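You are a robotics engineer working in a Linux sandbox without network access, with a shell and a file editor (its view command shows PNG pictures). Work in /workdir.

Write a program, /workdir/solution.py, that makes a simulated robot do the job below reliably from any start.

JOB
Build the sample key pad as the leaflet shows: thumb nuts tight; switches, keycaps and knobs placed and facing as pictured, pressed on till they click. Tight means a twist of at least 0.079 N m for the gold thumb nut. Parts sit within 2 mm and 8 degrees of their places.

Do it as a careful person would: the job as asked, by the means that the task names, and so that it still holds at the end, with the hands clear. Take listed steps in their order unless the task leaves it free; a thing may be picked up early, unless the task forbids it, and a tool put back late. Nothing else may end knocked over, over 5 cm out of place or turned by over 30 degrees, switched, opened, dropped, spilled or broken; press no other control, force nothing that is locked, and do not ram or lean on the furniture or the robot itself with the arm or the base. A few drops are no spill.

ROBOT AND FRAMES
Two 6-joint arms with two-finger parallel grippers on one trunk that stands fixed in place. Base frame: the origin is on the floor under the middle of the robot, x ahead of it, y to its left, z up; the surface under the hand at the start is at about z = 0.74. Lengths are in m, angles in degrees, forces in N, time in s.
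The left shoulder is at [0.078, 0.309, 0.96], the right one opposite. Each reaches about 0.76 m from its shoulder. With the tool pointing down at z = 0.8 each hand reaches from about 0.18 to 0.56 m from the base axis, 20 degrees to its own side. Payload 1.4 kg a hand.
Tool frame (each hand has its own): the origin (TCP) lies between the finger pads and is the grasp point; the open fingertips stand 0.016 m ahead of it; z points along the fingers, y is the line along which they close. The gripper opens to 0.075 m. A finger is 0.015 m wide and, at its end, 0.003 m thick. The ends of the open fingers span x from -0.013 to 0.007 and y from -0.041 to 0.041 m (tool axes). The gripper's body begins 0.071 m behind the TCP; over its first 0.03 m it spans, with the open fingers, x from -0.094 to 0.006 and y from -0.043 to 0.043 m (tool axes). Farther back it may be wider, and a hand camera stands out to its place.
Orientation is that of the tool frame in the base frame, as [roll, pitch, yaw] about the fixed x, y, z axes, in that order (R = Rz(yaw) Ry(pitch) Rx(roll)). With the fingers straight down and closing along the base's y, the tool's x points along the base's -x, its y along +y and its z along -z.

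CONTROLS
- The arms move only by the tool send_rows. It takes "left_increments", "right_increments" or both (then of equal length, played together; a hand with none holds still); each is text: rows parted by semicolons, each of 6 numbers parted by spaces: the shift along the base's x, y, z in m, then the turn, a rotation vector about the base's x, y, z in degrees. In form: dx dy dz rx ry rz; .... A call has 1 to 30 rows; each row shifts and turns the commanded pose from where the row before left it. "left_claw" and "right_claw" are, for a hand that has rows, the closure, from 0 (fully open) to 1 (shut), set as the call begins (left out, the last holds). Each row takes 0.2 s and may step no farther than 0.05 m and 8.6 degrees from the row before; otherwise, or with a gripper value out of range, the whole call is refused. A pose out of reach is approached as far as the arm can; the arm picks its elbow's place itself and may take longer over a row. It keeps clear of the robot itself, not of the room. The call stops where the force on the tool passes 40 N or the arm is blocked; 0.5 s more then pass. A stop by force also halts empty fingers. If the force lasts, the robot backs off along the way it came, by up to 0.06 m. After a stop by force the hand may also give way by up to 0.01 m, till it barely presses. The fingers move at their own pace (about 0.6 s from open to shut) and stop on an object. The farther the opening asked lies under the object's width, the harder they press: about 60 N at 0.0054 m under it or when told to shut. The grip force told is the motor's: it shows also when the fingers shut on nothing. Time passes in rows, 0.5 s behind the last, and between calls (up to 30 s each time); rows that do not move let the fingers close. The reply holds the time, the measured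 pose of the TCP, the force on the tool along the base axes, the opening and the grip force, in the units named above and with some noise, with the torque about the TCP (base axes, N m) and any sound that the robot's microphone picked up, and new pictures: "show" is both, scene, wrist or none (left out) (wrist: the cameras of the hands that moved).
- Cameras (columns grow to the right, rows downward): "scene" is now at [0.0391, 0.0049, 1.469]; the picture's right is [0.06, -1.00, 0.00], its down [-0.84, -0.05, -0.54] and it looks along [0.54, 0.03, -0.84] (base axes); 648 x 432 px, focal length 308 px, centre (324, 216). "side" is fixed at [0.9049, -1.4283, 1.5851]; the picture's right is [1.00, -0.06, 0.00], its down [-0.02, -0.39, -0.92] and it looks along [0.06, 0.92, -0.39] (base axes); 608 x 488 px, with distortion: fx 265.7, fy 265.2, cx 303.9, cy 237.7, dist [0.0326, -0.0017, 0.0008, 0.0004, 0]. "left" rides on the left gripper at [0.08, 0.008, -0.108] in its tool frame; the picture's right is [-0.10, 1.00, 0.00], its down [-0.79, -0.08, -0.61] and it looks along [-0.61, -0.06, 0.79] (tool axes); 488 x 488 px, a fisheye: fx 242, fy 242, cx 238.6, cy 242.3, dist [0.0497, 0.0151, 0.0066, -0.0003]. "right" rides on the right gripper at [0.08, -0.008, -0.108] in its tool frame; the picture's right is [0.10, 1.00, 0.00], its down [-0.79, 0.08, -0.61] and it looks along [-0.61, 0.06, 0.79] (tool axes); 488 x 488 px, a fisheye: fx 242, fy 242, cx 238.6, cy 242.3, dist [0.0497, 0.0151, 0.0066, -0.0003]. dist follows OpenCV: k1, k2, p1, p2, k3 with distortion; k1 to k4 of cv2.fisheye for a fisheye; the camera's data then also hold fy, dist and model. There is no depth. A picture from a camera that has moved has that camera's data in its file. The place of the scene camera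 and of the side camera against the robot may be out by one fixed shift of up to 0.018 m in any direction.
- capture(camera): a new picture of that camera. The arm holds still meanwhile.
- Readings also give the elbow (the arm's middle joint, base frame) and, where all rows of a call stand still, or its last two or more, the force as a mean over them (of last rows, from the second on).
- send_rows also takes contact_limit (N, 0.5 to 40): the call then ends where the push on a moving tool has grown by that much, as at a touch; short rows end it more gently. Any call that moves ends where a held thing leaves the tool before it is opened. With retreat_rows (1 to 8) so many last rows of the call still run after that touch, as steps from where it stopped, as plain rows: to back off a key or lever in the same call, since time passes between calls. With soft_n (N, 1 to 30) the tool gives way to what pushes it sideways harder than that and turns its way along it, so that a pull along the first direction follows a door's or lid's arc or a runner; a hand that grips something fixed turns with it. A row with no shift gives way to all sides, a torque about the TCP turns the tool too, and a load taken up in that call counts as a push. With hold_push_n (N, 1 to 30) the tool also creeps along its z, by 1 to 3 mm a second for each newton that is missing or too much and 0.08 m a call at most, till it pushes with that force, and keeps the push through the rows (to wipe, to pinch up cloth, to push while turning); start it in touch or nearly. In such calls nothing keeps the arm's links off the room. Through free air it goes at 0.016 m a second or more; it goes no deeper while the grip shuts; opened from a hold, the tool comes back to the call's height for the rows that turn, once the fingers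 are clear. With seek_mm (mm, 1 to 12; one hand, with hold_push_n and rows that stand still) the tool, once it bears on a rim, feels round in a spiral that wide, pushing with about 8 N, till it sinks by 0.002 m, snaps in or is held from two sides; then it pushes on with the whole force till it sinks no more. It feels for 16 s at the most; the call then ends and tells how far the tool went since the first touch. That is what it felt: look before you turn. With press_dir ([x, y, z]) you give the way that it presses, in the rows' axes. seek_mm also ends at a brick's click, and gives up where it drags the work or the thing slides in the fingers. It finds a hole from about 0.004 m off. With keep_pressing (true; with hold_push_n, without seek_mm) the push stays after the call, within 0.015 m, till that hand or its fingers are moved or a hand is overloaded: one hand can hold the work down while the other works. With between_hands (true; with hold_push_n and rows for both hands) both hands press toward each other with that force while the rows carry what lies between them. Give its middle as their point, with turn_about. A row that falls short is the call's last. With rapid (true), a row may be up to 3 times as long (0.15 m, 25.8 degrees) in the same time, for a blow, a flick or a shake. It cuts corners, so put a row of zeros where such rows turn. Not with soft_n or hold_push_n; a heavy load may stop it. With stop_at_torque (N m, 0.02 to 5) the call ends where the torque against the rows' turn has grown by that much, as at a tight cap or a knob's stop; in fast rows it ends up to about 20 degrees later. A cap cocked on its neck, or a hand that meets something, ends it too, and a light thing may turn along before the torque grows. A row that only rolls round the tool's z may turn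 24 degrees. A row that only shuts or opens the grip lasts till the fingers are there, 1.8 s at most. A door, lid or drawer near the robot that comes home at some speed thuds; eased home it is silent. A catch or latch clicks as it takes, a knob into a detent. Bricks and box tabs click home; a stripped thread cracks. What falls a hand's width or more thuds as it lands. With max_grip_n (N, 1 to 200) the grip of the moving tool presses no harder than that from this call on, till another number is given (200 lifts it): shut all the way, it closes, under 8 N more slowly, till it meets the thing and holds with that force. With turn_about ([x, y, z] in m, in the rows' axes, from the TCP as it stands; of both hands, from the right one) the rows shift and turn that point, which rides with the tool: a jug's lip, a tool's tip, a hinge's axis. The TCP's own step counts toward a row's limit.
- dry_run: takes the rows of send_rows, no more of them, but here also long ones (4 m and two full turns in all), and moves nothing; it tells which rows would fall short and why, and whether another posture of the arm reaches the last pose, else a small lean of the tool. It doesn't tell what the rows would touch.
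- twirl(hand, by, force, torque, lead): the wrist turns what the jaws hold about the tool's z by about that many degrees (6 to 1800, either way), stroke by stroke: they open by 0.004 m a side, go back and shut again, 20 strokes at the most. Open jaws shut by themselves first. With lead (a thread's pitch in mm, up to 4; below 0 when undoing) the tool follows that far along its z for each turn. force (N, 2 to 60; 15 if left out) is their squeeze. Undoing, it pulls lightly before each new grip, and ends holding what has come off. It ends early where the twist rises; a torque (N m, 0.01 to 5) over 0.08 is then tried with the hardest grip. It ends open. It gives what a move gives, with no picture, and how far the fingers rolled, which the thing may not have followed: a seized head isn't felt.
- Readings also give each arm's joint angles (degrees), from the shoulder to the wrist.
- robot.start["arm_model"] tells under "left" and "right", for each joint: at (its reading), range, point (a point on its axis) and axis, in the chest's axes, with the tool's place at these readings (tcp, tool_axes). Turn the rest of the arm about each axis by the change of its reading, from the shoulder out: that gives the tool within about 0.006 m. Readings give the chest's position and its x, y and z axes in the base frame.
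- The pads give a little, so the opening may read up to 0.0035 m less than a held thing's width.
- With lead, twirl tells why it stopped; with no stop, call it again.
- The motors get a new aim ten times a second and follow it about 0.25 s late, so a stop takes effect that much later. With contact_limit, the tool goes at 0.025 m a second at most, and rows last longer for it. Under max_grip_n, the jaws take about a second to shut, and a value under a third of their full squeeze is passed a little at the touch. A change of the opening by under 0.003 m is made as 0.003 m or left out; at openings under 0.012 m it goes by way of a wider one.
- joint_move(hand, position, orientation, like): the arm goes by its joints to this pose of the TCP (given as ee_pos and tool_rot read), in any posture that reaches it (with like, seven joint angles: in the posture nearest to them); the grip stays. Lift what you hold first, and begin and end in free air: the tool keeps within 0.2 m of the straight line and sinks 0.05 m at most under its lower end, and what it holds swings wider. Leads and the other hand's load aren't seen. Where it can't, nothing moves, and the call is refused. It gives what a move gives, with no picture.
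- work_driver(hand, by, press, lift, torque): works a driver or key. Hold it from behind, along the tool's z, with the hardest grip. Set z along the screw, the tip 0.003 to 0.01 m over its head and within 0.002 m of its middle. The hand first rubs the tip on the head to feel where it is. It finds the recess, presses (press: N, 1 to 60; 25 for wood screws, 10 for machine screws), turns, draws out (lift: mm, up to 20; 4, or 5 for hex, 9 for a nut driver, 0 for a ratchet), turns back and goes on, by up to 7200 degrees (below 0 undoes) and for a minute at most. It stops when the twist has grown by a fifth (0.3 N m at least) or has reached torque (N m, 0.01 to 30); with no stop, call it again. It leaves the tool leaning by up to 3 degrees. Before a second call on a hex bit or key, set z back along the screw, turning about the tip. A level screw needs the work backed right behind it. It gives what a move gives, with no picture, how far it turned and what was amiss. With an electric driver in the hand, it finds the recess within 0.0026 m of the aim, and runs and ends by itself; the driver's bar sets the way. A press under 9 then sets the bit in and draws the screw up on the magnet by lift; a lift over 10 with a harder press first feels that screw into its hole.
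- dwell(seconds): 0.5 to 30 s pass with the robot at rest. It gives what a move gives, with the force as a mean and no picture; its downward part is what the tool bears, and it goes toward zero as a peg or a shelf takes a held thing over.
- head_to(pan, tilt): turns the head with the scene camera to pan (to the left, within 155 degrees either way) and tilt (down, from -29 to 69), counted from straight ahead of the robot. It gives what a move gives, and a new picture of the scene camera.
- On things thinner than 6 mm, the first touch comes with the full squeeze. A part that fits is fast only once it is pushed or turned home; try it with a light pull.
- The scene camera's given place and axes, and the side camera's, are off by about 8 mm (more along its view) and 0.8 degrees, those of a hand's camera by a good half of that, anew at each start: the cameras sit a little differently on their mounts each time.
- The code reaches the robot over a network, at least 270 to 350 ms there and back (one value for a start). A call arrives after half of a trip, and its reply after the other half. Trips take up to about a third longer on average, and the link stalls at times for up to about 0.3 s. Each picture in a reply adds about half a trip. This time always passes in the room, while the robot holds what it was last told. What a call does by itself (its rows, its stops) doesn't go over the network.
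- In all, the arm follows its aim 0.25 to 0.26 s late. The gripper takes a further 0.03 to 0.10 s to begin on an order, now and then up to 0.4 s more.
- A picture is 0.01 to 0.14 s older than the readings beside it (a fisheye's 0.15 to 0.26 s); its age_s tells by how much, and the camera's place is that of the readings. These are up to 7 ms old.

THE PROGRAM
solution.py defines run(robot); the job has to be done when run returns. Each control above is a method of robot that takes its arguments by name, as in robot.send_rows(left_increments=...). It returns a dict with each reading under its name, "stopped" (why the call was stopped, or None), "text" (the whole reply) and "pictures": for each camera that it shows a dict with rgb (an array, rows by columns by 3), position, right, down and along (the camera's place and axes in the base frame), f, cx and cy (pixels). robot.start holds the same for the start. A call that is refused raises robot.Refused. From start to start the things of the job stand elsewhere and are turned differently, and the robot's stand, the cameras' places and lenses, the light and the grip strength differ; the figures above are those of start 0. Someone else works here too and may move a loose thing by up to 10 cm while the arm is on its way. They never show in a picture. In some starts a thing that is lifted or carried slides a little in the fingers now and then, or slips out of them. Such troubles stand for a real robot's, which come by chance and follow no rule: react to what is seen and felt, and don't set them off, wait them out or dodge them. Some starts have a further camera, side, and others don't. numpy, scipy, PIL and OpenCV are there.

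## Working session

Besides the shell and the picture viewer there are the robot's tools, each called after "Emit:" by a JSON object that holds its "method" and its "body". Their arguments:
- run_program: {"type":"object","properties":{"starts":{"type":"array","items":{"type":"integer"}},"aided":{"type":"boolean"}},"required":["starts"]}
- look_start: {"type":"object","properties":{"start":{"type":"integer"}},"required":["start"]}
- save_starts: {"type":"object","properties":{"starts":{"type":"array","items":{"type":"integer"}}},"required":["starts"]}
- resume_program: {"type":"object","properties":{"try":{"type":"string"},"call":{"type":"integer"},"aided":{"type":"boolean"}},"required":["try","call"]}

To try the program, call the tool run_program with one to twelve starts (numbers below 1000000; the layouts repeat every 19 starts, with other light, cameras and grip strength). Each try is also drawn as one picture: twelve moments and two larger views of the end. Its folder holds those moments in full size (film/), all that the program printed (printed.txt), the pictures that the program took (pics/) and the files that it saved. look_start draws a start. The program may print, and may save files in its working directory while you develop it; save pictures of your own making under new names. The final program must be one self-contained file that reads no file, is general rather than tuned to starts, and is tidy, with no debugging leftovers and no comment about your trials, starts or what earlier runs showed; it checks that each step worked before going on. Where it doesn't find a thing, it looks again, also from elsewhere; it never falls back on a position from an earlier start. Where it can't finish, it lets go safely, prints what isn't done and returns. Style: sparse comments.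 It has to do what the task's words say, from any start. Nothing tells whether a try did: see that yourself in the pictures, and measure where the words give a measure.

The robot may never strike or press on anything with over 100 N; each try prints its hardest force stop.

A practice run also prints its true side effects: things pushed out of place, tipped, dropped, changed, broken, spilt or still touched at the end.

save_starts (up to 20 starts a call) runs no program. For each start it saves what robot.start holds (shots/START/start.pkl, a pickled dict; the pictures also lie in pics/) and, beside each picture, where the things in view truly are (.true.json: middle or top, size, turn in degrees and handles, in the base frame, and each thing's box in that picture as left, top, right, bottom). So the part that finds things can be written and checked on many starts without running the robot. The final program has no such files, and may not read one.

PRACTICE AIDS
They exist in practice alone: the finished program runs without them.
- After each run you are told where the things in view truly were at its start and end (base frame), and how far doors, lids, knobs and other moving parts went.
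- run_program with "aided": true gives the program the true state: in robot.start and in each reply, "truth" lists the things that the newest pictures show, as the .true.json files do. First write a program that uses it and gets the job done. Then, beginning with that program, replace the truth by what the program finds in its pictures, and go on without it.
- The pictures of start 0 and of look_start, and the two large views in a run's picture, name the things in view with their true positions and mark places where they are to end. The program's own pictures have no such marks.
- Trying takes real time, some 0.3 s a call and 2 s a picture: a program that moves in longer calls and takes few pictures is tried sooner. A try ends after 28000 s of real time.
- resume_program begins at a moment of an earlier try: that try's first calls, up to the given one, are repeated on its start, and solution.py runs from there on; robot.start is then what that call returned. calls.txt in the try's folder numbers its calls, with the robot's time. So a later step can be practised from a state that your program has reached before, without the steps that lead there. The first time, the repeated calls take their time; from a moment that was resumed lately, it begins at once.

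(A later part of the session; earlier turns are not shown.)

View /workdir/v/a.png

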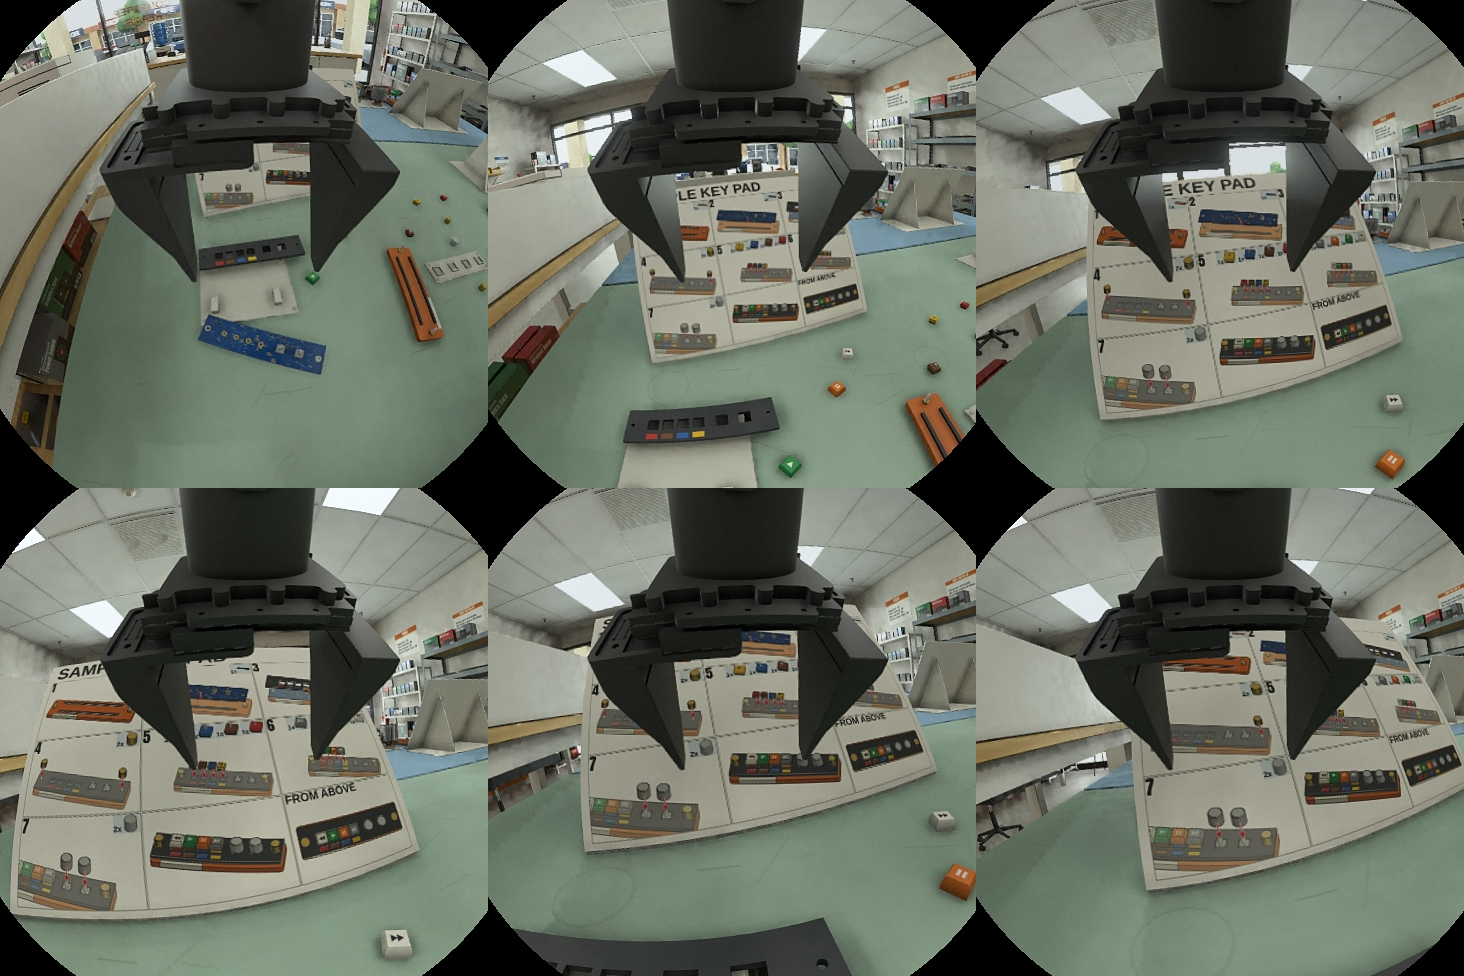

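View /workdir/v/b.png

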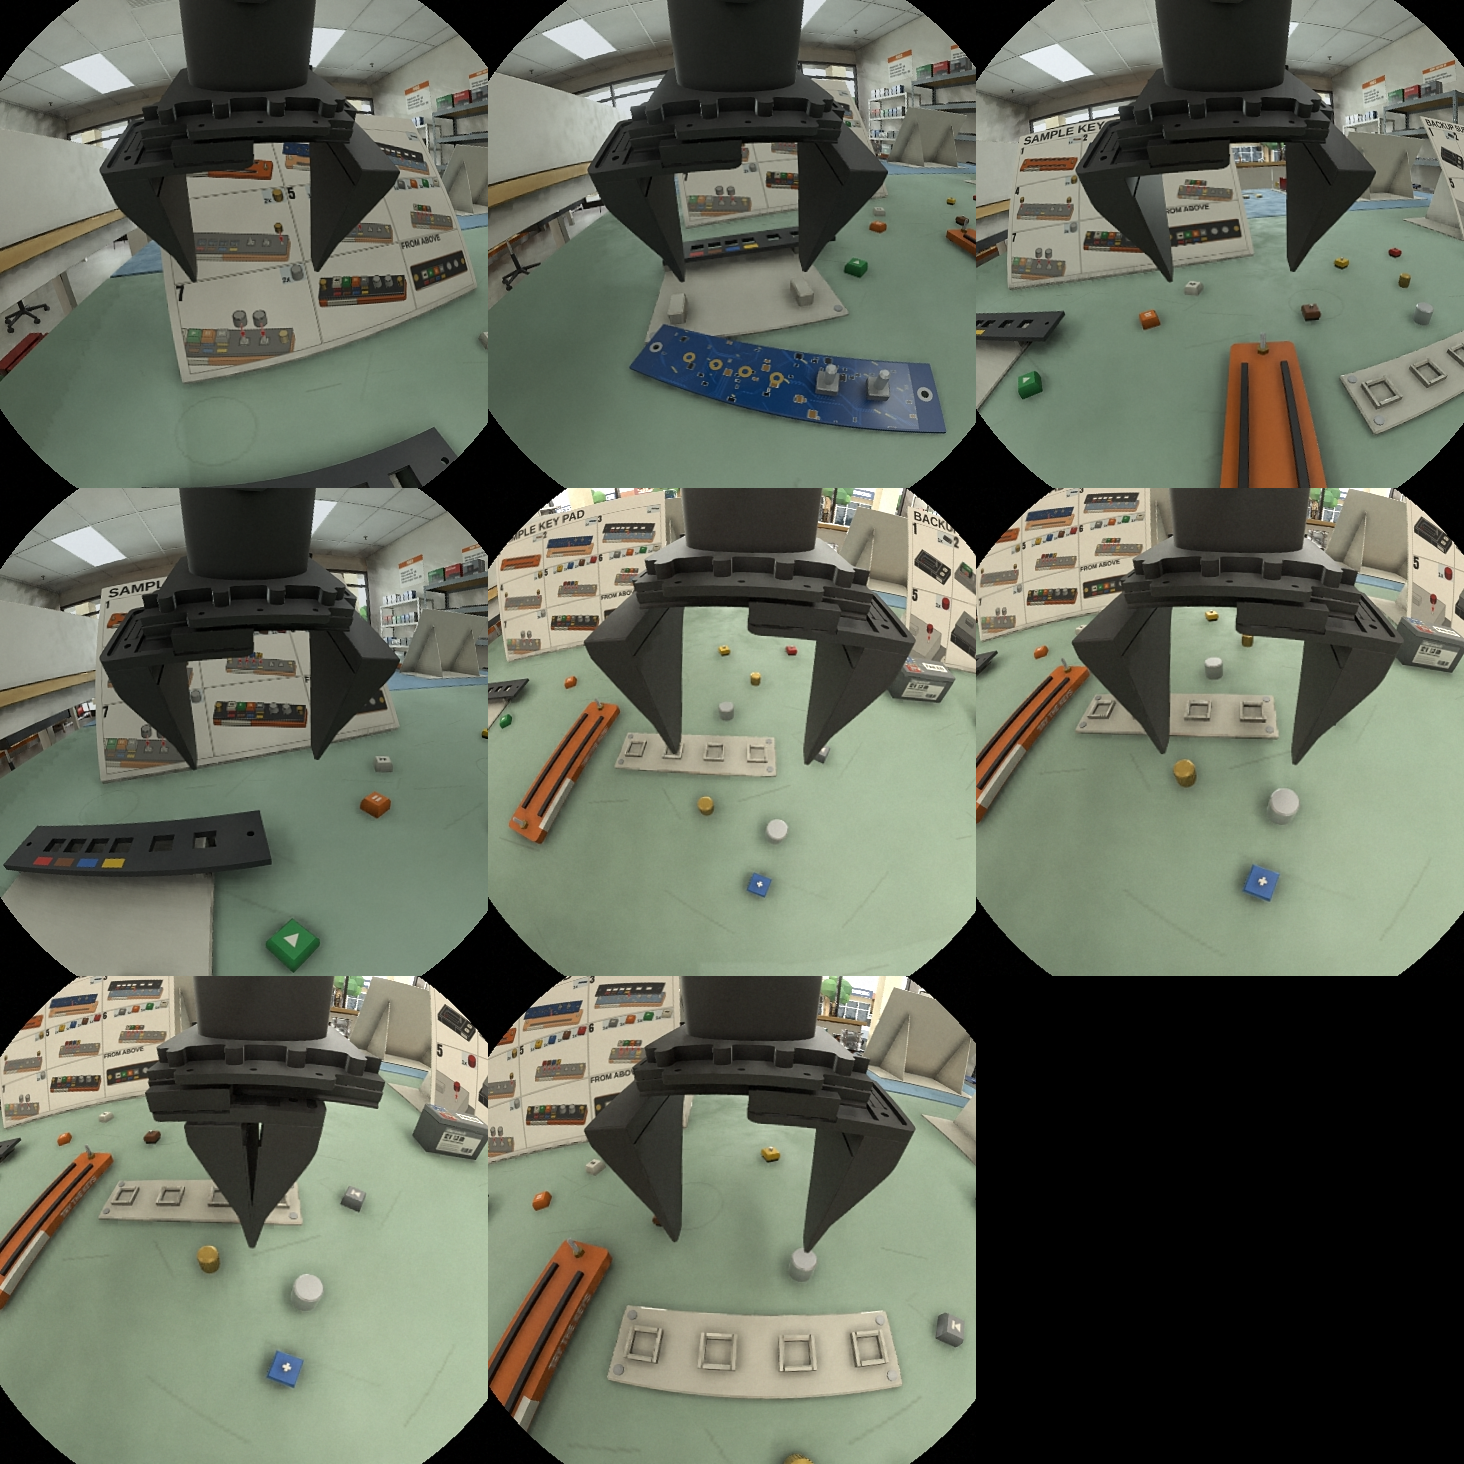

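```bash
cd /workdir; cat > vz.py <<'E'
import pickle,cv2,numpy as np
def pic(r): return list(r['pictures'].values())[0]
def up(p): return np.ascontiguousarray(p['rgb'][::-1,::-1,::-1])
def crop(im,x0,y0,x1,y1,s): return cv2.resize(im[y0:y1,x0:x1],None,fx=s,fy=s,interpolation=cv2.INTER_CUBIC)
def sheet(ims,n,name):
    h=max(i.shape[0] for i in ims); w=max(i.shape[1] for i in ims)
    ims=[cv2.copyMakeBorder(i,0,h-i.shape[0],0,w-i.shape[1],cv2.BORDER_CONSTANT) for i in ims]
    while len(ims)%n: ims.append(ims[0]*0)
    cv2.imwrite(name,np.vstack([np.hstack(ims[k:k+n]) for k in range(0,len(ims),n)]))
E
python3 -c "
from vz import *
L=pickle.load(open('runs/002_start0/log.pkl','rb'))
sheet([crop(up(pic(L[3][1])),140,290,420,400,5),crop(up(pic(L[7][1])),135,315,465,440,4.2)],1,'v/a.png')
"
```

```text
(no output)
```

View /workdir/v/a.png

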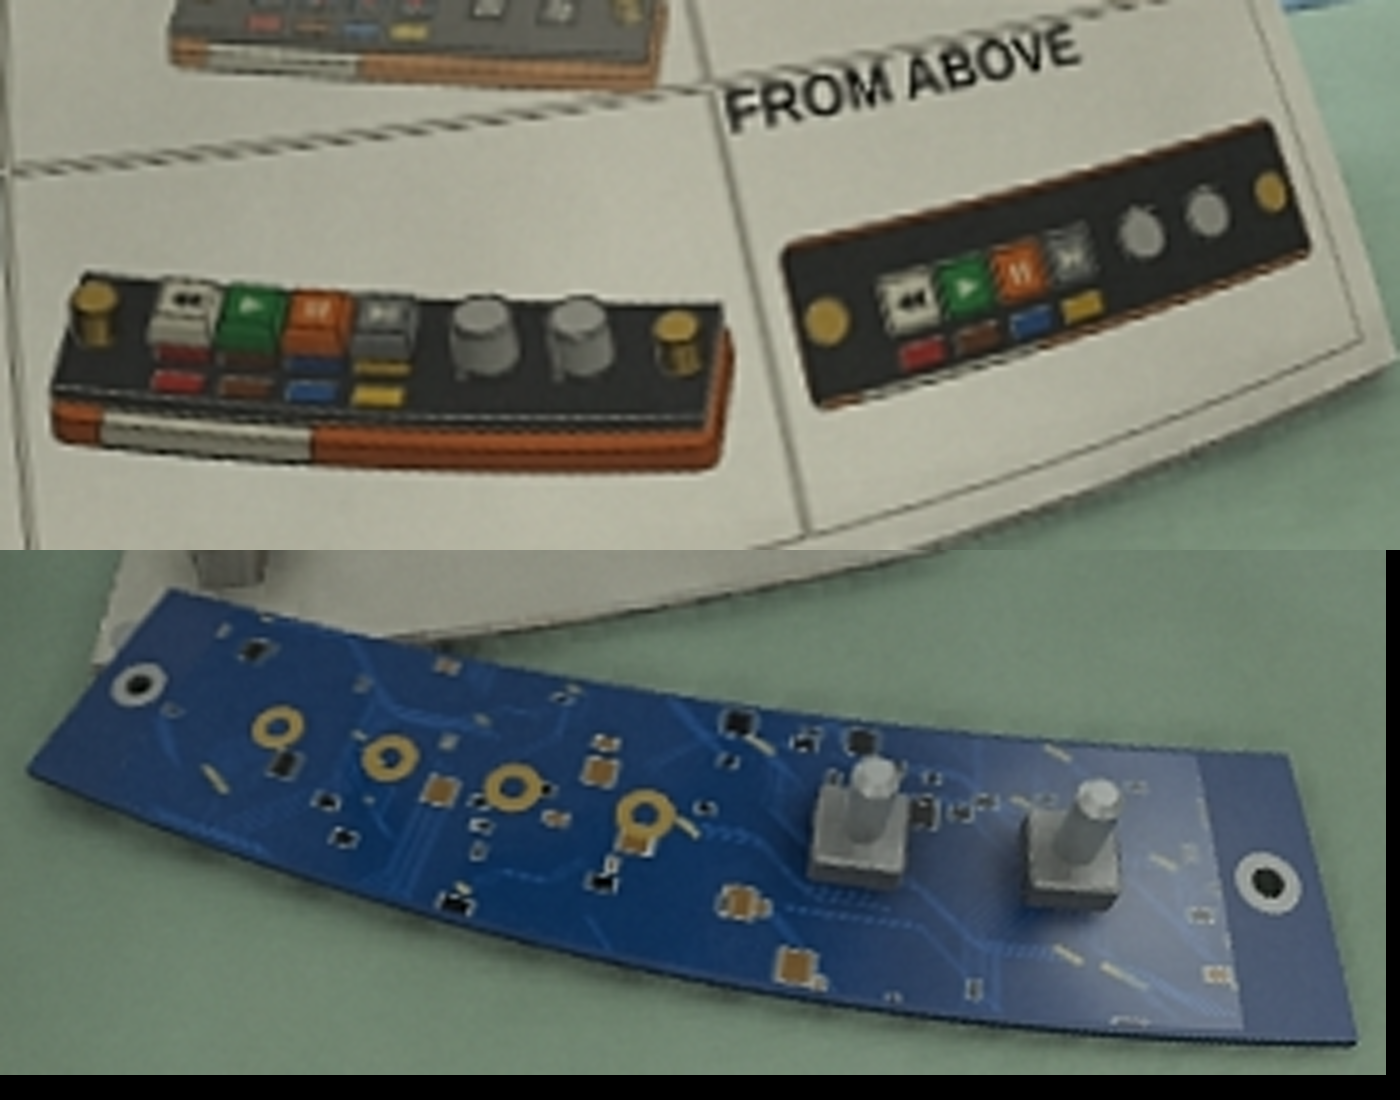

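```bash
cd /workdir; cat > kin.py <<'E'
import numpy as np
from scipy.spatial.transform import Rotation as Rot
def RPY(r): return Rot.from_euler('xyz', r, degrees=True).as_matrix()
def Rx(a): return Rot.from_euler('x', a, degrees=True).as_matrix()
def Rz(a): return Rot.from_euler('z', a, degrees=True).as_matrix()
def Ry(a): return Rot.from_euler('y', a, degrees=True).as_matrix()
DOWN=np.diag([-1.,1,-1])
def skew(w): return np.array([[0,-w[2],w[1]],[w[2],0,-w[0]],[-w[1],w[0],0]])
def expm(w):
    t=np.sqrt(w@w)
    if t<1e-12: return np.eye(3)
    K=skew(w/t); return np.eye(3)+np.sin(t)*K+(1-np.cos(t))*K@K
def logm(R): return Rot.from_matrix(R).as_rotvec()
J6=[0,1,3,4,5,6]
class Kin:
    def __init__(s,start,side):
        m=start['arm_model'][side]
        s.q0=np.radians(m['at'])[J6]; s.lim=np.radians(m['range'])[J6]
        c=np.array(start['chest position'])
        s.pt=np.array(m['point'])[J6]+c; a=np.array(m['axis'])[J6]; s.ax=a/np.linalg.norm(a,axis=1)[:,None]
        s.p0=np.array(m['tcp'])+c; s.R0=Rot.from_matrix(np.array(m['tool_axes']).T).as_matrix()
    def fk(s,q):
        R=np.eye(3); t=np.zeros(3); P=np.zeros((6,3)); A=np.zeros((6,3))
        for i in range(6):
            P[i]=R@s.pt[i]+t; A[i]=R@s.ax[i]
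            E=expm(s.ax[i]*(q[i]-s.q0[i])); t=t+R@(s.pt[i]-E@s.pt[i]); R=R@E
        p=R@s.p0+t
        return p,R@s.R0,np.vstack([np.cross(A,p-P).T,A.T])
    def ik(s,p,R,q):
        q=np.array(q,float)
        for _ in range(40):
            a,B,J=s.fk(q); e=np.r_[p-a,logm(R@B.T)]
            if np.abs(e).max()<1e-6: return q
            d=np.linalg.solve(J.T@J+1e-6*np.eye(6),J.T@e); q+=d*min(1,0.4/np.abs(d).max())
        return None
E
cat > exp_head.py <<'E'
import pickle
LOG=[]
class Arm:
    def __init__(s, robot, side):
        s.r=robot; s.side=side; s.last=robot.start; s.k=Kin(robot.start,side)
        s.cp,s.cR=s.pose(); s.q=np.radians(s.last[side+'_joint angles'])[J6]
    def pose(s):
        return np.array(s.last[s.side+'_ee_pos']), RPY(s.last[s.side+'_tool_rot'])
    def ok(s,p,R):
        q=s.k.ik(np.array(p),R,s.q)
        return q is not None and (q>s.k.lim[:,0]+.06).all() and (q<s.k.lim[:,1]-.06).all() and q[2]>np.radians(22)
    def go(s,p,R,claw=None,step=0.03,tag='go',still=1,**kw):
        if not s.ok(p,R): print('unreachable',p); return False
        d=np.array(p)-s.cp; w=Rot.from_matrix(R@s.cR.T).as_rotvec(degrees=True)
        n=int(max(1,np.ceil(np.linalg.norm(d)/step),np.ceil(np.linalg.norm(w)/8)))
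        rows=';'.join([' '.join('%.6f'%v for v in np.r_[d/n,w/n])]*n+['0 0 0 0 0 0']*still)
        a={s.side+'_increments':rows}
        if claw is not None: a[s.side+'_claw']=claw
        s.last=s.r.send_rows(**a,**kw)
        s.cp=np.array(p,float); s.cR=R; s.q=np.radians(s.last[s.side+'_joint angles'])[J6]
        LOG.append(dict(tag=tag,side=s.side,cp=s.cp,cR=R,r={k:v for k,v in s.last.items() if k!='truth'}))
        return True
    def snap(s,tag):
        r=s.r.capture(camera=s.side); LOG.append(dict(tag=tag,side=s.side,pic=r['pictures'][s.side],truth=r.get('truth'),r={k:v for k,v in s.last.items() if k!='truth'})); return r
E
cat > e.py <<'E'
def run(robot):
    rng=np.random.default_rng(0)
    for side,p0 in (('left',[0.35,0.15,0.85]),('right',[0.40,-0.25,0.85])):
        A=Arm(robot,side); A.go(p0,DOWN,tag='first')
        q=A.k.ik(A.cp,A.cR,A.q)
        if side=='left':
            for d in [0.15]*10+[-0.15]*20+[0.15]*10:
                q=q+np.radians(d); p,R,_=A.k.fk(q); A.go(p,R,tag='ramp',still=0)
            for i in range(4):
                A.last=robot.dwell(seconds=2); LOG.append(dict(tag='dwell',side=side,cp=A.cp,cR=A.cR,r=A.last))
        q0=q.copy()
        for i in range(40):
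            q=q0+np.radians(rng.normal(0,1.2 if i<25 else 3,6)); p,R,_=A.k.fk(q); A.go(p,R,tag='rand',still=i%2*2)
        A.go([0.3,0.35 if side=='left' else -0.35,0.95],DOWN,tag='last')
    pickle.dump((robot.start,LOG),open('log.pkl','wb'))
E
cat kin.py exp_head.py e.py > solution.py
```

```text
(no output)
```

Emit:
{"method": "run_program", "body": {"starts": [0,7]}}

```text
start 0: the program ran to its end; ended at 177 s after 128 calls; force stops 0; side effects: none; picture: runs/003_start0/film.png
truly, at the start (base frame, m): key pad base middle [0.454, 0.014, 0.755], turned -9.0 degrees; key pad board middle [0.417, 0.297, 0.752], turned -115.0 degrees; switch plate middle [0.582, 0.289, 0.758], turned -89.0 degrees; gold thumb nut middle [0.418, -0.159, 0.747], turned 106.0 degrees; plain silver knob middle [0.54, -0.168, 0.748], turned -33.0 degrees; gold thumb nut middle [0.605, -0.203, 0.747], turned -24.0 degrees; plain silver knob middle [0.396, -0.222, 0.748], turned -45.0 degrees; red key switch middle [0.69, -0.264, 0.748], turned -80.0 degrees; brown key switch middle [0.584, -0.06, 0.748], turned 172.0 degrees; blue key switch middle [0.351, -0.207, 0.748], turned 69.0 degrees; yellow key switch middle [0.682, -0.153, 0.748], turned 113.0 degrees; white back keycap middle [0.667, 0.056, 0.745], turned 68.0 degrees; green play keycap middle [0.518, 0.192, 0.745], turned -55.0 degrees; orange pause keycap middle [0.607, 0.101, 0.745], turned -157.0 degrees; grey skip keycap middle [0.485, -0.274, 0.745], turned 59.0 degrees; corroded grey battery middle [0.61, -0.46, 0.766], turned -90.0 degrees
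truly, at the end (base frame, m): key pad base middle [0.454, 0.014, 0.755], turned -9.0 degrees; key pad board middle [0.417, 0.297, 0.752], turned -115.0 degrees; switch plate middle [0.582, 0.289, 0.758], turned -89.0 degrees; gold thumb nut middle [0.418, -0.159, 0.747], turned 106.0 degrees; plain silver knob middle [0.54, -0.168, 0.748], turned -33.0 degrees; gold thumb nut middle [0.605, -0.203, 0.747], turned -24.0 degrees; plain silver knob middle [0.396, -0.222, 0.748], turned -45.0 degrees; red key switch middle [0.69, -0.264, 0.748], turned -80.0 degrees; brown key switch middle [0.584, -0.06, 0.748], turned 172.0 degrees; blue key switch middle [0.351, -0.207, 0.748], turned 69.0 degrees; yellow key switch middle [0.682, -0.153, 0.748], turned 113.0 degrees; white back keycap middle [0.667, 0.056, 0.745], turned 68.0 degrees; green play keycap middle [0.518, 0.192, 0.745], turned -55.0 degrees; orange pause keycap middle [0.607, 0.101, 0.745], turned -157.0 degrees; grey skip keycap middle [0.485, -0.274, 0.745], turned 59.0 degrees; corroded grey battery middle [0.61, -0.46, 0.766], turned -90.0 degrees

start 7: the program ran to its end; ended at 170 s after 128 calls; force stops 0; side effects: none; picture: runs/003_start7/film.png
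truly, at the start (base frame, m): key pad base middle [0.524, 0.117, 0.755], turned -2.0 degrees; key pad board middle [0.339, 0.186, 0.75], turned 95.0 degrees; switch plate middle [0.524, 0.264, 0.758], turned -93.0 degrees; gold thumb nut middle [0.649, -0.028, 0.747], turned 103.0 degrees; plain silver knob middle [0.444, -0.034, 0.748], turned 36.0 degrees; gold thumb nut middle [0.581, -0.228, 0.747], turned -99.0 degrees; plain silver knob middle [0.532, -0.161, 0.748], turned 17.0 degrees; red key switch middle [0.275, 0.034, 0.748], turned -54.0 degrees; brown key switch middle [0.619, 0.056, 0.748], turned -172.0 degrees; blue key switch middle [0.656, -0.254, 0.748], turned 60.0 degrees; yellow key switch middle [0.7, -0.274, 0.748], turned -60.0 degrees; white back keycap middle [0.402, 0.007, 0.745], turned 97.0 degrees; green play keycap middle [0.371, -0.136, 0.745], turned 79.0 degrees; orange pause keycap middle [0.564, 0.014, 0.745], turned 9.0 degrees; grey skip keycap middle [0.546, -0.257, 0.745], turned -66.0 degrees; corroded grey battery middle [0.56, -0.51, 0.766], turned -90.0 degrees
truly, at the end (base frame, m): key pad base middle [0.524, 0.117, 0.755], turned -2.0 degrees; key pad board middle [0.339, 0.186, 0.75], turned 95.0 degrees; switch plate middle [0.524, 0.264, 0.758], turned -93.0 degrees; plain silver knob middle [0.444, -0.034, 0.748], turned 36.0 degrees; gold thumb nut middle [0.581, -0.228, 0.747], turned -99.0 degrees; plain silver knob middle [0.532, -0.161, 0.748], turned 17.0 degrees; red key switch middle [0.275, 0.034, 0.748], turned -54.0 degrees; brown key switch middle [0.619, 0.056, 0.748], turned -172.0 degrees; blue key switch middle [0.656, -0.254, 0.748], turned 60.0 degrees; yellow key switch middle [0.7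, -0.274, 0.748], turned -60.0 degrees; white back keycap middle [0.402, 0.007, 0.745], turned 97.0 degrees; green play keycap middle [0.371, -0.136, 0.745], turned 79.0 degrees; orange pause keycap middle [0.564, 0.014, 0.745], turned 9.0 degrees; grey skip keycap middle [0.546, -0.257, 0.745], turned -66.0 degrees; corroded grey battery middle [0.56, -0.51, 0.766], turned -90.0 degrees; battery cover middle [0.445, -0.715, 0.82], turned -90.0 degrees
```

```bash
ls /workdir/runs
```

```text
002_start0
003_start0
003_start7
```

```bash
cd /workdir; cat > an1.py <<'E'
from kin import *
import pickle,sys
np.set_printoptions(precision=2,suppress=True,linewidth=170)
st,L=pickle.load(open(sys.argv[1],'rb'))
K={s:Kin(st,s) for s in ('left','right')}
prev=None
for n,e in enumerate(L):
    s=e['side'];k=K[s];r=e['r']
    qr=np.radians(r[s+'_joint angles'])[J6]
    p,R,_=k.fk(qr)
    qm=k.ik(np.array(r[s+'_ee_pos']),RPY(r[s+'_tool_rot']),qr)
    qc=k.ik(e['cp'],e['cR'],qr)
    if n<int(sys.argv[2]) and (e['tag']!='ramp' or n%2): print(e['tag'],'fk',(p-r[s+'_ee_pos'])*1e3,'dq',np.degrees(qc-prev) if prev is not None else '','err',np.degrees(qm-qc),(np.array(r[s+'_ee_pos'])-e['cp'])*1e3)
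    prev=qc
E
python3 an1.py runs/003_start0/log.pkl 64
```

```text
first fk [-0.01 -0.03 -0.03] dq  err [ 0.08 -0.1   0.2   0.12 -0.21  0.08] [-1.9 -0.4  0. ]
ramp fk [ 0.07 -0.19 -0.1 ] dq [0.15 0.15 0.15 0.15 0.15 0.15] err [ 0.03 -0.11  0.    0.07 -0.22 -0.07] [-0.42 -0.68  0.73]
ramp fk [-0.29  0.12 -0.05] dq [0.15 0.15 0.15 0.15 0.15 0.15] err [-0.05 -0.1  -0.19  0.14 -0.23 -0.15] [ 0.54 -0.56  1.34]
ramp fk [-0.26  0.18 -0.01] dq [0.15 0.15 0.15 0.15 0.15 0.15] err [-0.15 -0.36 -0.14 -0.11 -0.29 -0.36] [ 1.9  -0.59  2.29]
ramp fk [0.19 0.17 0.  ] dq [0.15 0.15 0.15 0.15 0.15 0.15] err [-0.   -0.5  -0.26 -0.31 -0.14 -0.21] [ 3.37 -1.86  3.17]
ramp fk [ 0.06  0.27 -0.05] dq [0.15 0.15 0.15 0.15 0.15 0.15] err [-0.13 -0.34 -0.26 -0.03 -0.41 -0.45] [ 2.03 -1.18  2.58]
ramp fk [-0.33  0.06  0.27] dq [-0.15 -0.15 -0.15 -0.15 -0.15 -0.15] err [-0.09 -0.11 -0.14  0.07 -0.19 -0.22] [ 0.73 -0.28  1.08]
ramp fk [-0.43  0.09  0.05] dq [-0.15 -0.15 -0.15 -0.15 -0.15 -0.15] err [ 0.17  0.2   0.19 -0.16  0.01 -0.05] [-1.23 -0.36 -1.73]
ramp fk [-0.16  0.27 -0.07] dq [-0.15 -0.15 -0.15 -0.15 -0.15 -0.15] err [ 0.01  0.46 -0.19  0.36  0.   -0.01] [-1.2   0.51 -1.51]
ramp fk [-0.44  0.12  0.26] dq [-0.15 -0.15 -0.15 -0.15 -0.15 -0.15] err [0.23 0.7  0.15 0.16 0.34 0.22] [-2.86  0.84 -4.06]
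ramp fk [0.33 0.04 0.35] dq [-0.15 -0.15 -0.15 -0.15 -0.15 -0.15] err [ 0.09  0.71  0.51 -0.08  0.44  0.29] [-3.52  2.22 -5.57]
ramp fk [-0.18  0.09  0.25] dq [-0.15 -0.15 -0.15 -0.15 -0.15 -0.15] err [ 0.07  0.93  0.31  0.15  0.28 -0.03] [-3.78  2.16 -5.95]
ramp fk [ 0.23 -0.09  0.43] dq [-0.15 -0.15 -0.15 -0.15 -0.15 -0.15] err [0.14 0.75 0.18 0.25 0.31 0.24] [-3.23  1.36 -4.58]
ramp fk [0.41 0.32 0.37] dq [-0.15 -0.15 -0.15 -0.15 -0.15 -0.15] err [0.1  0.82 0.4  0.33 0.4  0.3 ] [-4.68  2.41 -5.78]
ramp fk [-0.01  0.54  0.29] dq [-0.15 -0.15 -0.15 -0.15 -0.15 -0.15] err [ 0.13  0.68  0.59 -0.04  0.35  0.03] [-4.11  2.02 -5.95]
ramp fk [-0.27  0.17  0.1 ] dq [-0.15 -0.15 -0.15 -0.15 -0.15 -0.15] err [0.09 0.65 0.47 0.07 0.5  0.17] [-3.54  2.38 -5.48]
ramp fk [0.43 0.02 0.2 ] dq [0.15 0.15 0.15 0.15 0.15 0.15] err [ 0.    0.59  0.2  -0.12  0.29  0.18] [-1.24  1.28 -4.18]
ramp fk [-0.03 -0.02  0.5 ] dq [0.15 0.15 0.15 0.15 0.15 0.15] err [-0.15  0.34 -0.15 -0.08  0.05 -0.16] [ 0.99  0.82 -1.45]
ramp fk [-0.12 -0.04  0.56] dq [0.15 0.15 0.15 0.15 0.15 0.15] err [-0.36  0.04 -0.23 -0.01 -0.16 -0.37] [2.02 1.21 0.62]
ramp fk [0.26 0.25 0.16] dq [0.15 0.15 0.15 0.15 0.15 0.15] err [-0.49 -0.3  -0.06 -0.29 -0.43 -0.59] [2.77 0.96 1.82]
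ramp fk [ 0.13 -0.3   0.17] dq [0.15 0.15 0.15 0.15 0.15 0.15] err [-0.37 -0.63  0.31 -0.46 -0.41 -0.57] [1.62 0.76 2.15]
dwell fk [ 0.38 -0.06  0.49] dq [ 0.  0. -0.  0. -0.  0.] err [-0.36 -0.39  0.13 -0.08 -0.29 -0.46] [0.9 1.3 1.7]
dwell fk [-0.15 -0.39 -0.05] dq [ 0.  0. -0.  0. -0. -0.] err [-0.35 -0.36  0.09 -0.07 -0.29 -0.45] [1.  1.2 1.7]
dwell fk [-0.15 -0.39  0.05] dq [0. 0. 0. 0. 0. 0.] err [-0.35 -0.35  0.1  -0.09 -0.29 -0.45] [1.  1.2 1.6]
dwell fk [-0.15 -0.39  0.05] dq [0. 0. 0. 0. 0. 0.] err [-0.35 -0.35  0.1  -0.09 -0.29 -0.45] [1.  1.2 1.6]
rand fk [-0.06  0.65 -0.1 ] dq [ 0.15 -0.16  0.77  0.13 -0.64  0.43] err [-0.27 -0.21 -0.29 -0.25  0.1  -0.36] [3.81 0.58 1.85]
rand fk [0.11 0.12 0.09] dq [ 1.41  1.3  -1.61 -1.64 -0.11 -0.38] err [-0.22 -0.37  0.32  0.36  0.17 -0.01] [-1.6   2.78  1.09]
rand fk [0.14 0.32 0.22] dq [-4.35 -1.4  -0.65  0.64  0.09 -0.43] err [ 0.16  1.04  0.2  -0.23  0.17  0.04] [-2.2   0.38 -6.62]
rand fk [0.22 0.19 0.  ] dq [ 3.28  1.51  1.34  2.52 -0.15  0.8 ] err [-0.35 -0.39 -0.27 -0.48  0.2  -0.68] [5.16 0.93 2.42]
rand fk [0.29 0.11 0.06] dq [ 0.59 -1.14 -0.74 -2.75  0.25 -0.16] err [-0.05  0.67  0.55  0.1   0.03 -0.23] [-4.4   2.69 -5.48]
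rand fk [-0.03  0.2   0.21] dq [-2.3  -0.36  0.7   1.76  0.81  0.16] err [ 0.24  0.69 -0.   -0.48 -0.56 -0.19] [-0.6  -2.85 -3.85]
rand fk [-0.11  0.39 -0.03] dq [ 0.43  0.1   1.13  1.14 -1.77  1.39] err [ 0.02  0.41  0.12 -0.5   0.46 -0.01] [ 0.97  0.92 -3.08]
rand fk [-0.15 -0.1   0.43] dq [ 2.4   1.09 -0.62 -2.17  3.26  0.54] err [-0.03 -0.65  0.77 -0.25 -0.23 -0.15] [-2.36  0.68  0.83]
rand fk [ 0.17  0.14 -0.02] dq [ 0.55  0.64  0.11 -1.07 -1.75 -1.56] err [ 0.05 -0.47  0.68  0.17  0.33  0.63] [-3.25  1.87  0.37]
rand fk [-0.16  0.07 -0.07] dq [-3.71 -1.1   0.09  2.29 -1.42 -1.58] err [ 0.41  0.56  0.57 -0.54  0.45  0.64] [-2.69 -0.39 -5.28]
rand fk [0.03 0.32 0.33] dq [ 1.02 -1.88  1.57 -1.43  1.82  0.48] err [-0.15  0.67 -0.28  0.15 -0.46  0.23] [-0.37 -0.55 -2.33]
rand fk [0.14 0.12 0.18] dq [ 2.42  2.99 -1.33 -2.05 -0.33  1.13] err [ 0.03 -0.5   0.72  0.08 -0.06  0.01] [-3.51  1.31  0.43]
rand fk [-0.17  0.19  0.03] dq [-0.7  -2.33  1.43  1.06 -0.86  0.3 ] err [ 0.42  0.99 -0.25 -0.29  0.31  0.1 ] [-0.15 -1.64 -4.75]
rand fk [-0.2  -0.12  0.18] dq [-1.15  3.14 -1.96  0.82  0.34 -2.43] err [ 0.01 -0.71  0.83 -0.53  0.05  0.17] [-1.28  0.51  0.72]
rand fk [ 0.29 -0.14  0.2 ] dq [-1.59 -1.65  0.47  2.31 -0.45  3.34] err [-0.08  0.84  0.18 -0.18  0.17 -0.69] [-1.62  2.17 -5.09]
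rand fk [-0.48 -0.2   0.18] dq [ 1.19  1.13 -1.22 -2.44  1.21 -0.79] err [-0.43 -0.24  0.59  0.14 -0.32 -0.02] [-2.68  2.85 -0.41]
rand fk [ 0.5  -0.08  0.02] dq [ 0.54 -2.59 -1.09 -0.8   0.3  -0.05] err [-0.46  0.78  0.47  0.15 -0.49 -0.28] [-3.75  3.34 -5.86]
rand fk [-0.02  0.42 -0.06] dq [-0.39 -0.59  2.66  0.15 -1.46 -0.44] err [-0.07  0.43  0.19 -0.22  0.28  0.08] [-0.45  1.48 -3.22]
rand fk [-0.59 -0.11 -0.28] dq [-2.5   1.75 -1.75  1.67  0.76 -0.5 ] err [ 0.39 -0.62  0.47  0.04 -0.14  0.34] [-2.74 -1.98  1.86]
```

```bash
cd /workdir; cat > e.py <<'E'
def run(robot):
    rng=np.random.default_rng(1)
    arms={s:Arm(robot,s) for s in ('left','right')}
    arms['left'].go([0.28,0.42,0.95],DOWN); arms['right'].go([0.28,-0.42,0.95],DOWN)
    T=robot.capture(camera='scene')['truth']+robot.start['truth']
    seen=set(); things=[]
    for t in T:
        if tuple(t['centre']) in seen or not any(w in t['name'] for w in ('key','switch','gold','plain')): continue
        seen.add(tuple(t['centre'])); things.append(t)
    for side in ('left','right'):
        A=arms[side]; sg=1 if side=='left' else -1
        for t in things:
            c=np.array(t['centre']); big=t['size'][0]>.1
            if (c[1]>0.02)!=(side=='left'): continue
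            n=0; want=12 if big else 4
            yaws=np.linspace(-100,100,want)
            for k in range(want):
                for tr in range(60):
                    az=np.degrees(np.arctan2(c[1]-.3*sg,c[0]-.06))
                    tilt=rng.uniform(-10,35); R=Rz(az)@Ry(-tilt)@Rz(yaws[k]*(1-tr/90))@Rx(rng.uniform(-10,10))@DOWN
                    off=np.array([rng.uniform(0.0,0.06),rng.uniform(-.02,.02),0])
                    p=c-R@off
                    if big: p=p+Rz(t['yaw'])@[rng.uniform(-.05,.05),0,0]
                    p[2]=0.81 if big else 0.795
                    cam=p+R@[.08,0,-.108]
                    if cam[2]>0.85 and A.ok(p,R):
                        if np.linalg.norm(p-A.cp)>.12: A.go(A.cp+[0,0,.03],A.cR)
                        A.go(p,R,still=2); A.snap(t['name']); break
        A.go([0.3,.3*sg,0.9],DOWN)
        for cl in (0,0.3,0.6,0.8,1):
            A.go([0.3,.3*sg,0.9],DOWN,claw=cl,still=5); A.snap('fingers')
        A.go([0.28,.42*sg,0.95],DOWN,claw=0)
    pickle.dump((robot.start,LOG),open('log.pkl','wb'))
E
cat kin.py exp_head.py e.py > solution.py
```

```text
(no output)
```

Emit:
{"method": "run_program", "body": {"starts": [18,9], "aided": true}}

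```text
start 18: the program ran to its end; ended at 315 s after 198 calls; force stops 0; side effects: none; picture: runs/004_start18/film.png
truly, at the start (base frame, m): key pad base middle [0.305, 0.241, 0.755], turned -46.0 degrees; key pad board middle [0.342, 0.038, 0.75], turned -152.0 degrees; switch plate middle [0.488, 0.266, 0.752], turned -86.0 degrees; gold thumb nut middle [0.489, 0.076, 0.747], turned -26.0 degrees; plain silver knob middle [0.373, -0.118, 0.748], turned -146.0 degrees; gold thumb nut middle [0.289, -0.073, 0.747], turned 110.0 degrees; plain silver knob middle [0.293, -0.219, 0.748], turned 144.0 degrees; red key switch middle [0.496, -0.02, 0.748], turned -132.0 degrees; brown key switch middle [0.628, -0.16, 0.748], turned 176.0 degrees; blue key switch middle [0.541, -0.219, 0.748], turned -1.0 degrees; yellow key switch middle [0.465, -0.056, 0.748], turned -75.0 degrees; white back keycap middle [0.583, -0.17, 0.745], turned -106.0 degrees; orange pause keycap middle [0.368, -0.229, 0.745], turned 167.0 degrees; grey skip keycap middle [0.553, -0.297, 0.745], turned -142.0 degrees
truly, at the end (base frame, m): key pad base middle [0.305, 0.241, 0.755], turned -46.0 degrees; key pad board middle [0.342, 0.038, 0.75], turned -152.0 degrees; switch plate middle [0.488, 0.266, 0.752], turned -86.0 degrees; gold thumb nut middle [0.489, 0.076, 0.747], turned -26.0 degrees; plain silver knob middle [0.373, -0.118, 0.748], turned -146.0 degrees; gold thumb nut middle [0.289, -0.073, 0.747], turned 110.0 degrees; plain silver knob middle [0.293, -0.219, 0.748], turned 144.0 degrees; red key switch middle [0.496, -0.02, 0.748], turned -132.0 degrees; brown key switch middle [0.628, -0.16, 0.748], turned 176.0 degrees; blue key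 switch middle [0.541, -0.219, 0.748], turned -1.0 degrees; yellow key switch middle [0.465, -0.056, 0.748], turned -75.0 degrees; white back keycap middle [0.583, -0.17, 0.745], turned -106.0 degrees; green play keycap middle [0.619, -0.254, 0.745], turned -42.0 degrees; orange pause keycap middle [0.368, -0.229, 0.745], turned 167.0 degrees; grey skip keycap middle [0.553, -0.297, 0.745], turned -142.0 degrees
unreachable [ 0.53566074 -0.2068264   0.825     ]

start 9: the program ran to its end; ended at 328 s after 201 calls; force stops 0; side effects: none; picture: runs/004_start9/film.png
truly, at the start (base frame, m): key pad base middle [0.53, 0.085, 0.755], turned -90.0 degrees; key pad board middle [0.372, 0.176, 0.75], turned -179.0 degrees; switch plate middle [0.568, 0.312, 0.758], turned -89.0 degrees; gold thumb nut middle [0.447, 0.075, 0.747], turned 5.0 degrees; plain silver knob middle [0.428, 0.129, 0.748], turned 152.0 degrees; gold thumb nut middle [0.391, -0.043, 0.747], turned 144.0 degrees; plain silver knob middle [0.559, -0.075, 0.748], turned 78.0 degrees; red key switch middle [0.453, 0.034, 0.748], turned 174.0 degrees; brown key switch middle [0.386, 0.019, 0.748], turned -71.0 degrees; blue key switch middle [0.6, -0.045, 0.748], turned -117.0 degrees; yellow key switch middle [0.42, -0.083, 0.748], turned -109.0 degrees; white back keycap middle [0.603, -0.266, 0.745], turned -99.0 degrees; green play keycap middle [0.54, -0.169, 0.745], turned 146.0 degrees; orange pause keycap middle [0.593, 0.005, 0.745], turned -105.0 degrees; grey skip keycap middle [0.347, 0.094, 0.745], turned -108.0 degrees; corroded grey battery middle [0.61, -0.46, 0.766], turned -90.0 degrees
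truly, at the end (base frame, m): key pad base middle [0.531, 0.084, 0.755], turned -91.0 degrees; key pad board middle [0.372, 0.176, 0.75], turned -179.0 degrees; switch plate middle [0.571, 0.327, 0.758], turned -85.0 degrees; gold thumb nut middle [0.447, 0.075, 0.747], turned 5.0 degrees; plain silver knob middle [0.384, 0.064, 0.748], turned 150.0 degrees; gold thumb nut middle [0.391, -0.043, 0.747], turned 144.0 degrees; plain silver knob middle [0.559, -0.075, 0.748], turned 78.0 degrees; red key switch middle [0.456, 0.051, 0.748], turned 165.0 degrees; brown key switch middle [0.386, 0.019, 0.748], turned -71.0 degrees; blue key switch middle [0.6, -0.045, 0.748], turned -117.0 degrees; yellow key switch middle [0.42, -0.083, 0.748], turned -109.0 degrees; white back keycap middle [0.603, -0.266, 0.745], turned -99.0 degrees; green play keycap middle [0.54, -0.169, 0.745], turned 146.0 degrees; orange pause keycap middle [0.593, 0.005, 0.745], turned -105.0 degrees; grey skip keycap middle [0.347, 0.094, 0.745], turned -108.0 degrees; battery cover middle [0.495, -0.665, 0.82], turned -90.0 degrees
```

```bash
cd /workdir; ls runs; python3 -c "
from vz import *
import glob
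for f in sorted(glob.glob('runs/004*/log.pkl')):
    st,L=pickle.load(open(f,'rb')); P=[e for e in L if 'pic' in e]
    print(f,len(P),[(i,e['tag']) for i,e in enumerate(P) if i==0 or P[i-1]['tag']!=e['tag']])
"
```

```text
002_start0
003_start0
003_start7
004_start18
004_start9
runs/004_start18/log.pkl 90 [(0, 'key pad base'), (12, 'key pad board'), (24, 'switch plate'), (36, 'gold thumb nut'), (40, 'fingers'), (45, 'plain silver knob'), (49, 'gold thumb nut'), (53, 'plain silver knob'), (57, 'red key switch'), (61, 'brown key switch'), (64, 'blue key switch'), (68, 'yellow key switch'), (72, 'white back keycap'), (76, 'green play keycap'), (79, 'orange pause keycap'), (83, 'grey skip keycap'), (85, 'fingers')]
runs/004_start9/log.pkl 91 [(0, 'key pad base'), (12, 'key pad board'), (24, 'switch plate'), (36, 'gold thumb nut'), (40, 'plain silver knob'), (44, 'red key switch'), (48, 'grey skip keycap'), (52, 'fingers'), (57, 'gold thumb nut'), (61, 'plain silver knob'), (65, 'brown key switch'), (69, 'blue key switch'), (72, 'yellow key switch'), (76, 'white back keycap'), (80, 'green play keycap'), (84, 'orange pause keycap'), (86, 'fingers')]
```

```bash
cd /workdir; python3 -c "
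from vz import *
st,L=pickle.load(open('runs/004_start9/log.pkl','rb')); P=[e for e in L if 'pic' in e]
prev={}
for i,e in enumerate(P):
    for t in e['truth']:
        if t['size'][0]>.1 or 'red' in t['name'] or 'knob' in t['name']:
            k=t['name']+str(t['centre'][0]>.5)
            if k in prev and prev[k]!=t['centre']: print(i,e['tag'],e['r'][e['side']+'_ee_pos'],k,prev[k],t['centre'])
            prev[k]=t['centre']
st,L=pickle.load(open('runs/004_start18/log.pkl','rb')); P=[e for e in L if 'pic' in e]
sheet([up(P[i]['pic'])[100:] for i in (0,2,4,6,8,11,24,27,30)],3,'v/a.png')
"
```

```text
9 key pad base [0.5557, 0.0921, 0.8086] key pad baseTrue [0.53, 0.085, 0.755] [0.531, 0.084, 0.755]
12 key pad board [0.4058, 0.1598, 0.8077] plain silver knobFalse [0.428, 0.129, 0.748] [0.384, 0.064, 0.748]
26 switch plate [0.588, 0.2458, 0.8057] switch plateTrue [0.568, 0.312, 0.758] [0.569, 0.309, 0.759]
27 switch plate [0.6077, 0.3299, 0.818] switch plateTrue [0.569, 0.309, 0.759] [0.571, 0.327, 0.758]
48 grey skip keycap [0.3911, -0.0091, 0.7969] red key switchFalse [0.453, 0.034, 0.748] [0.456, 0.051, 0.748]
```

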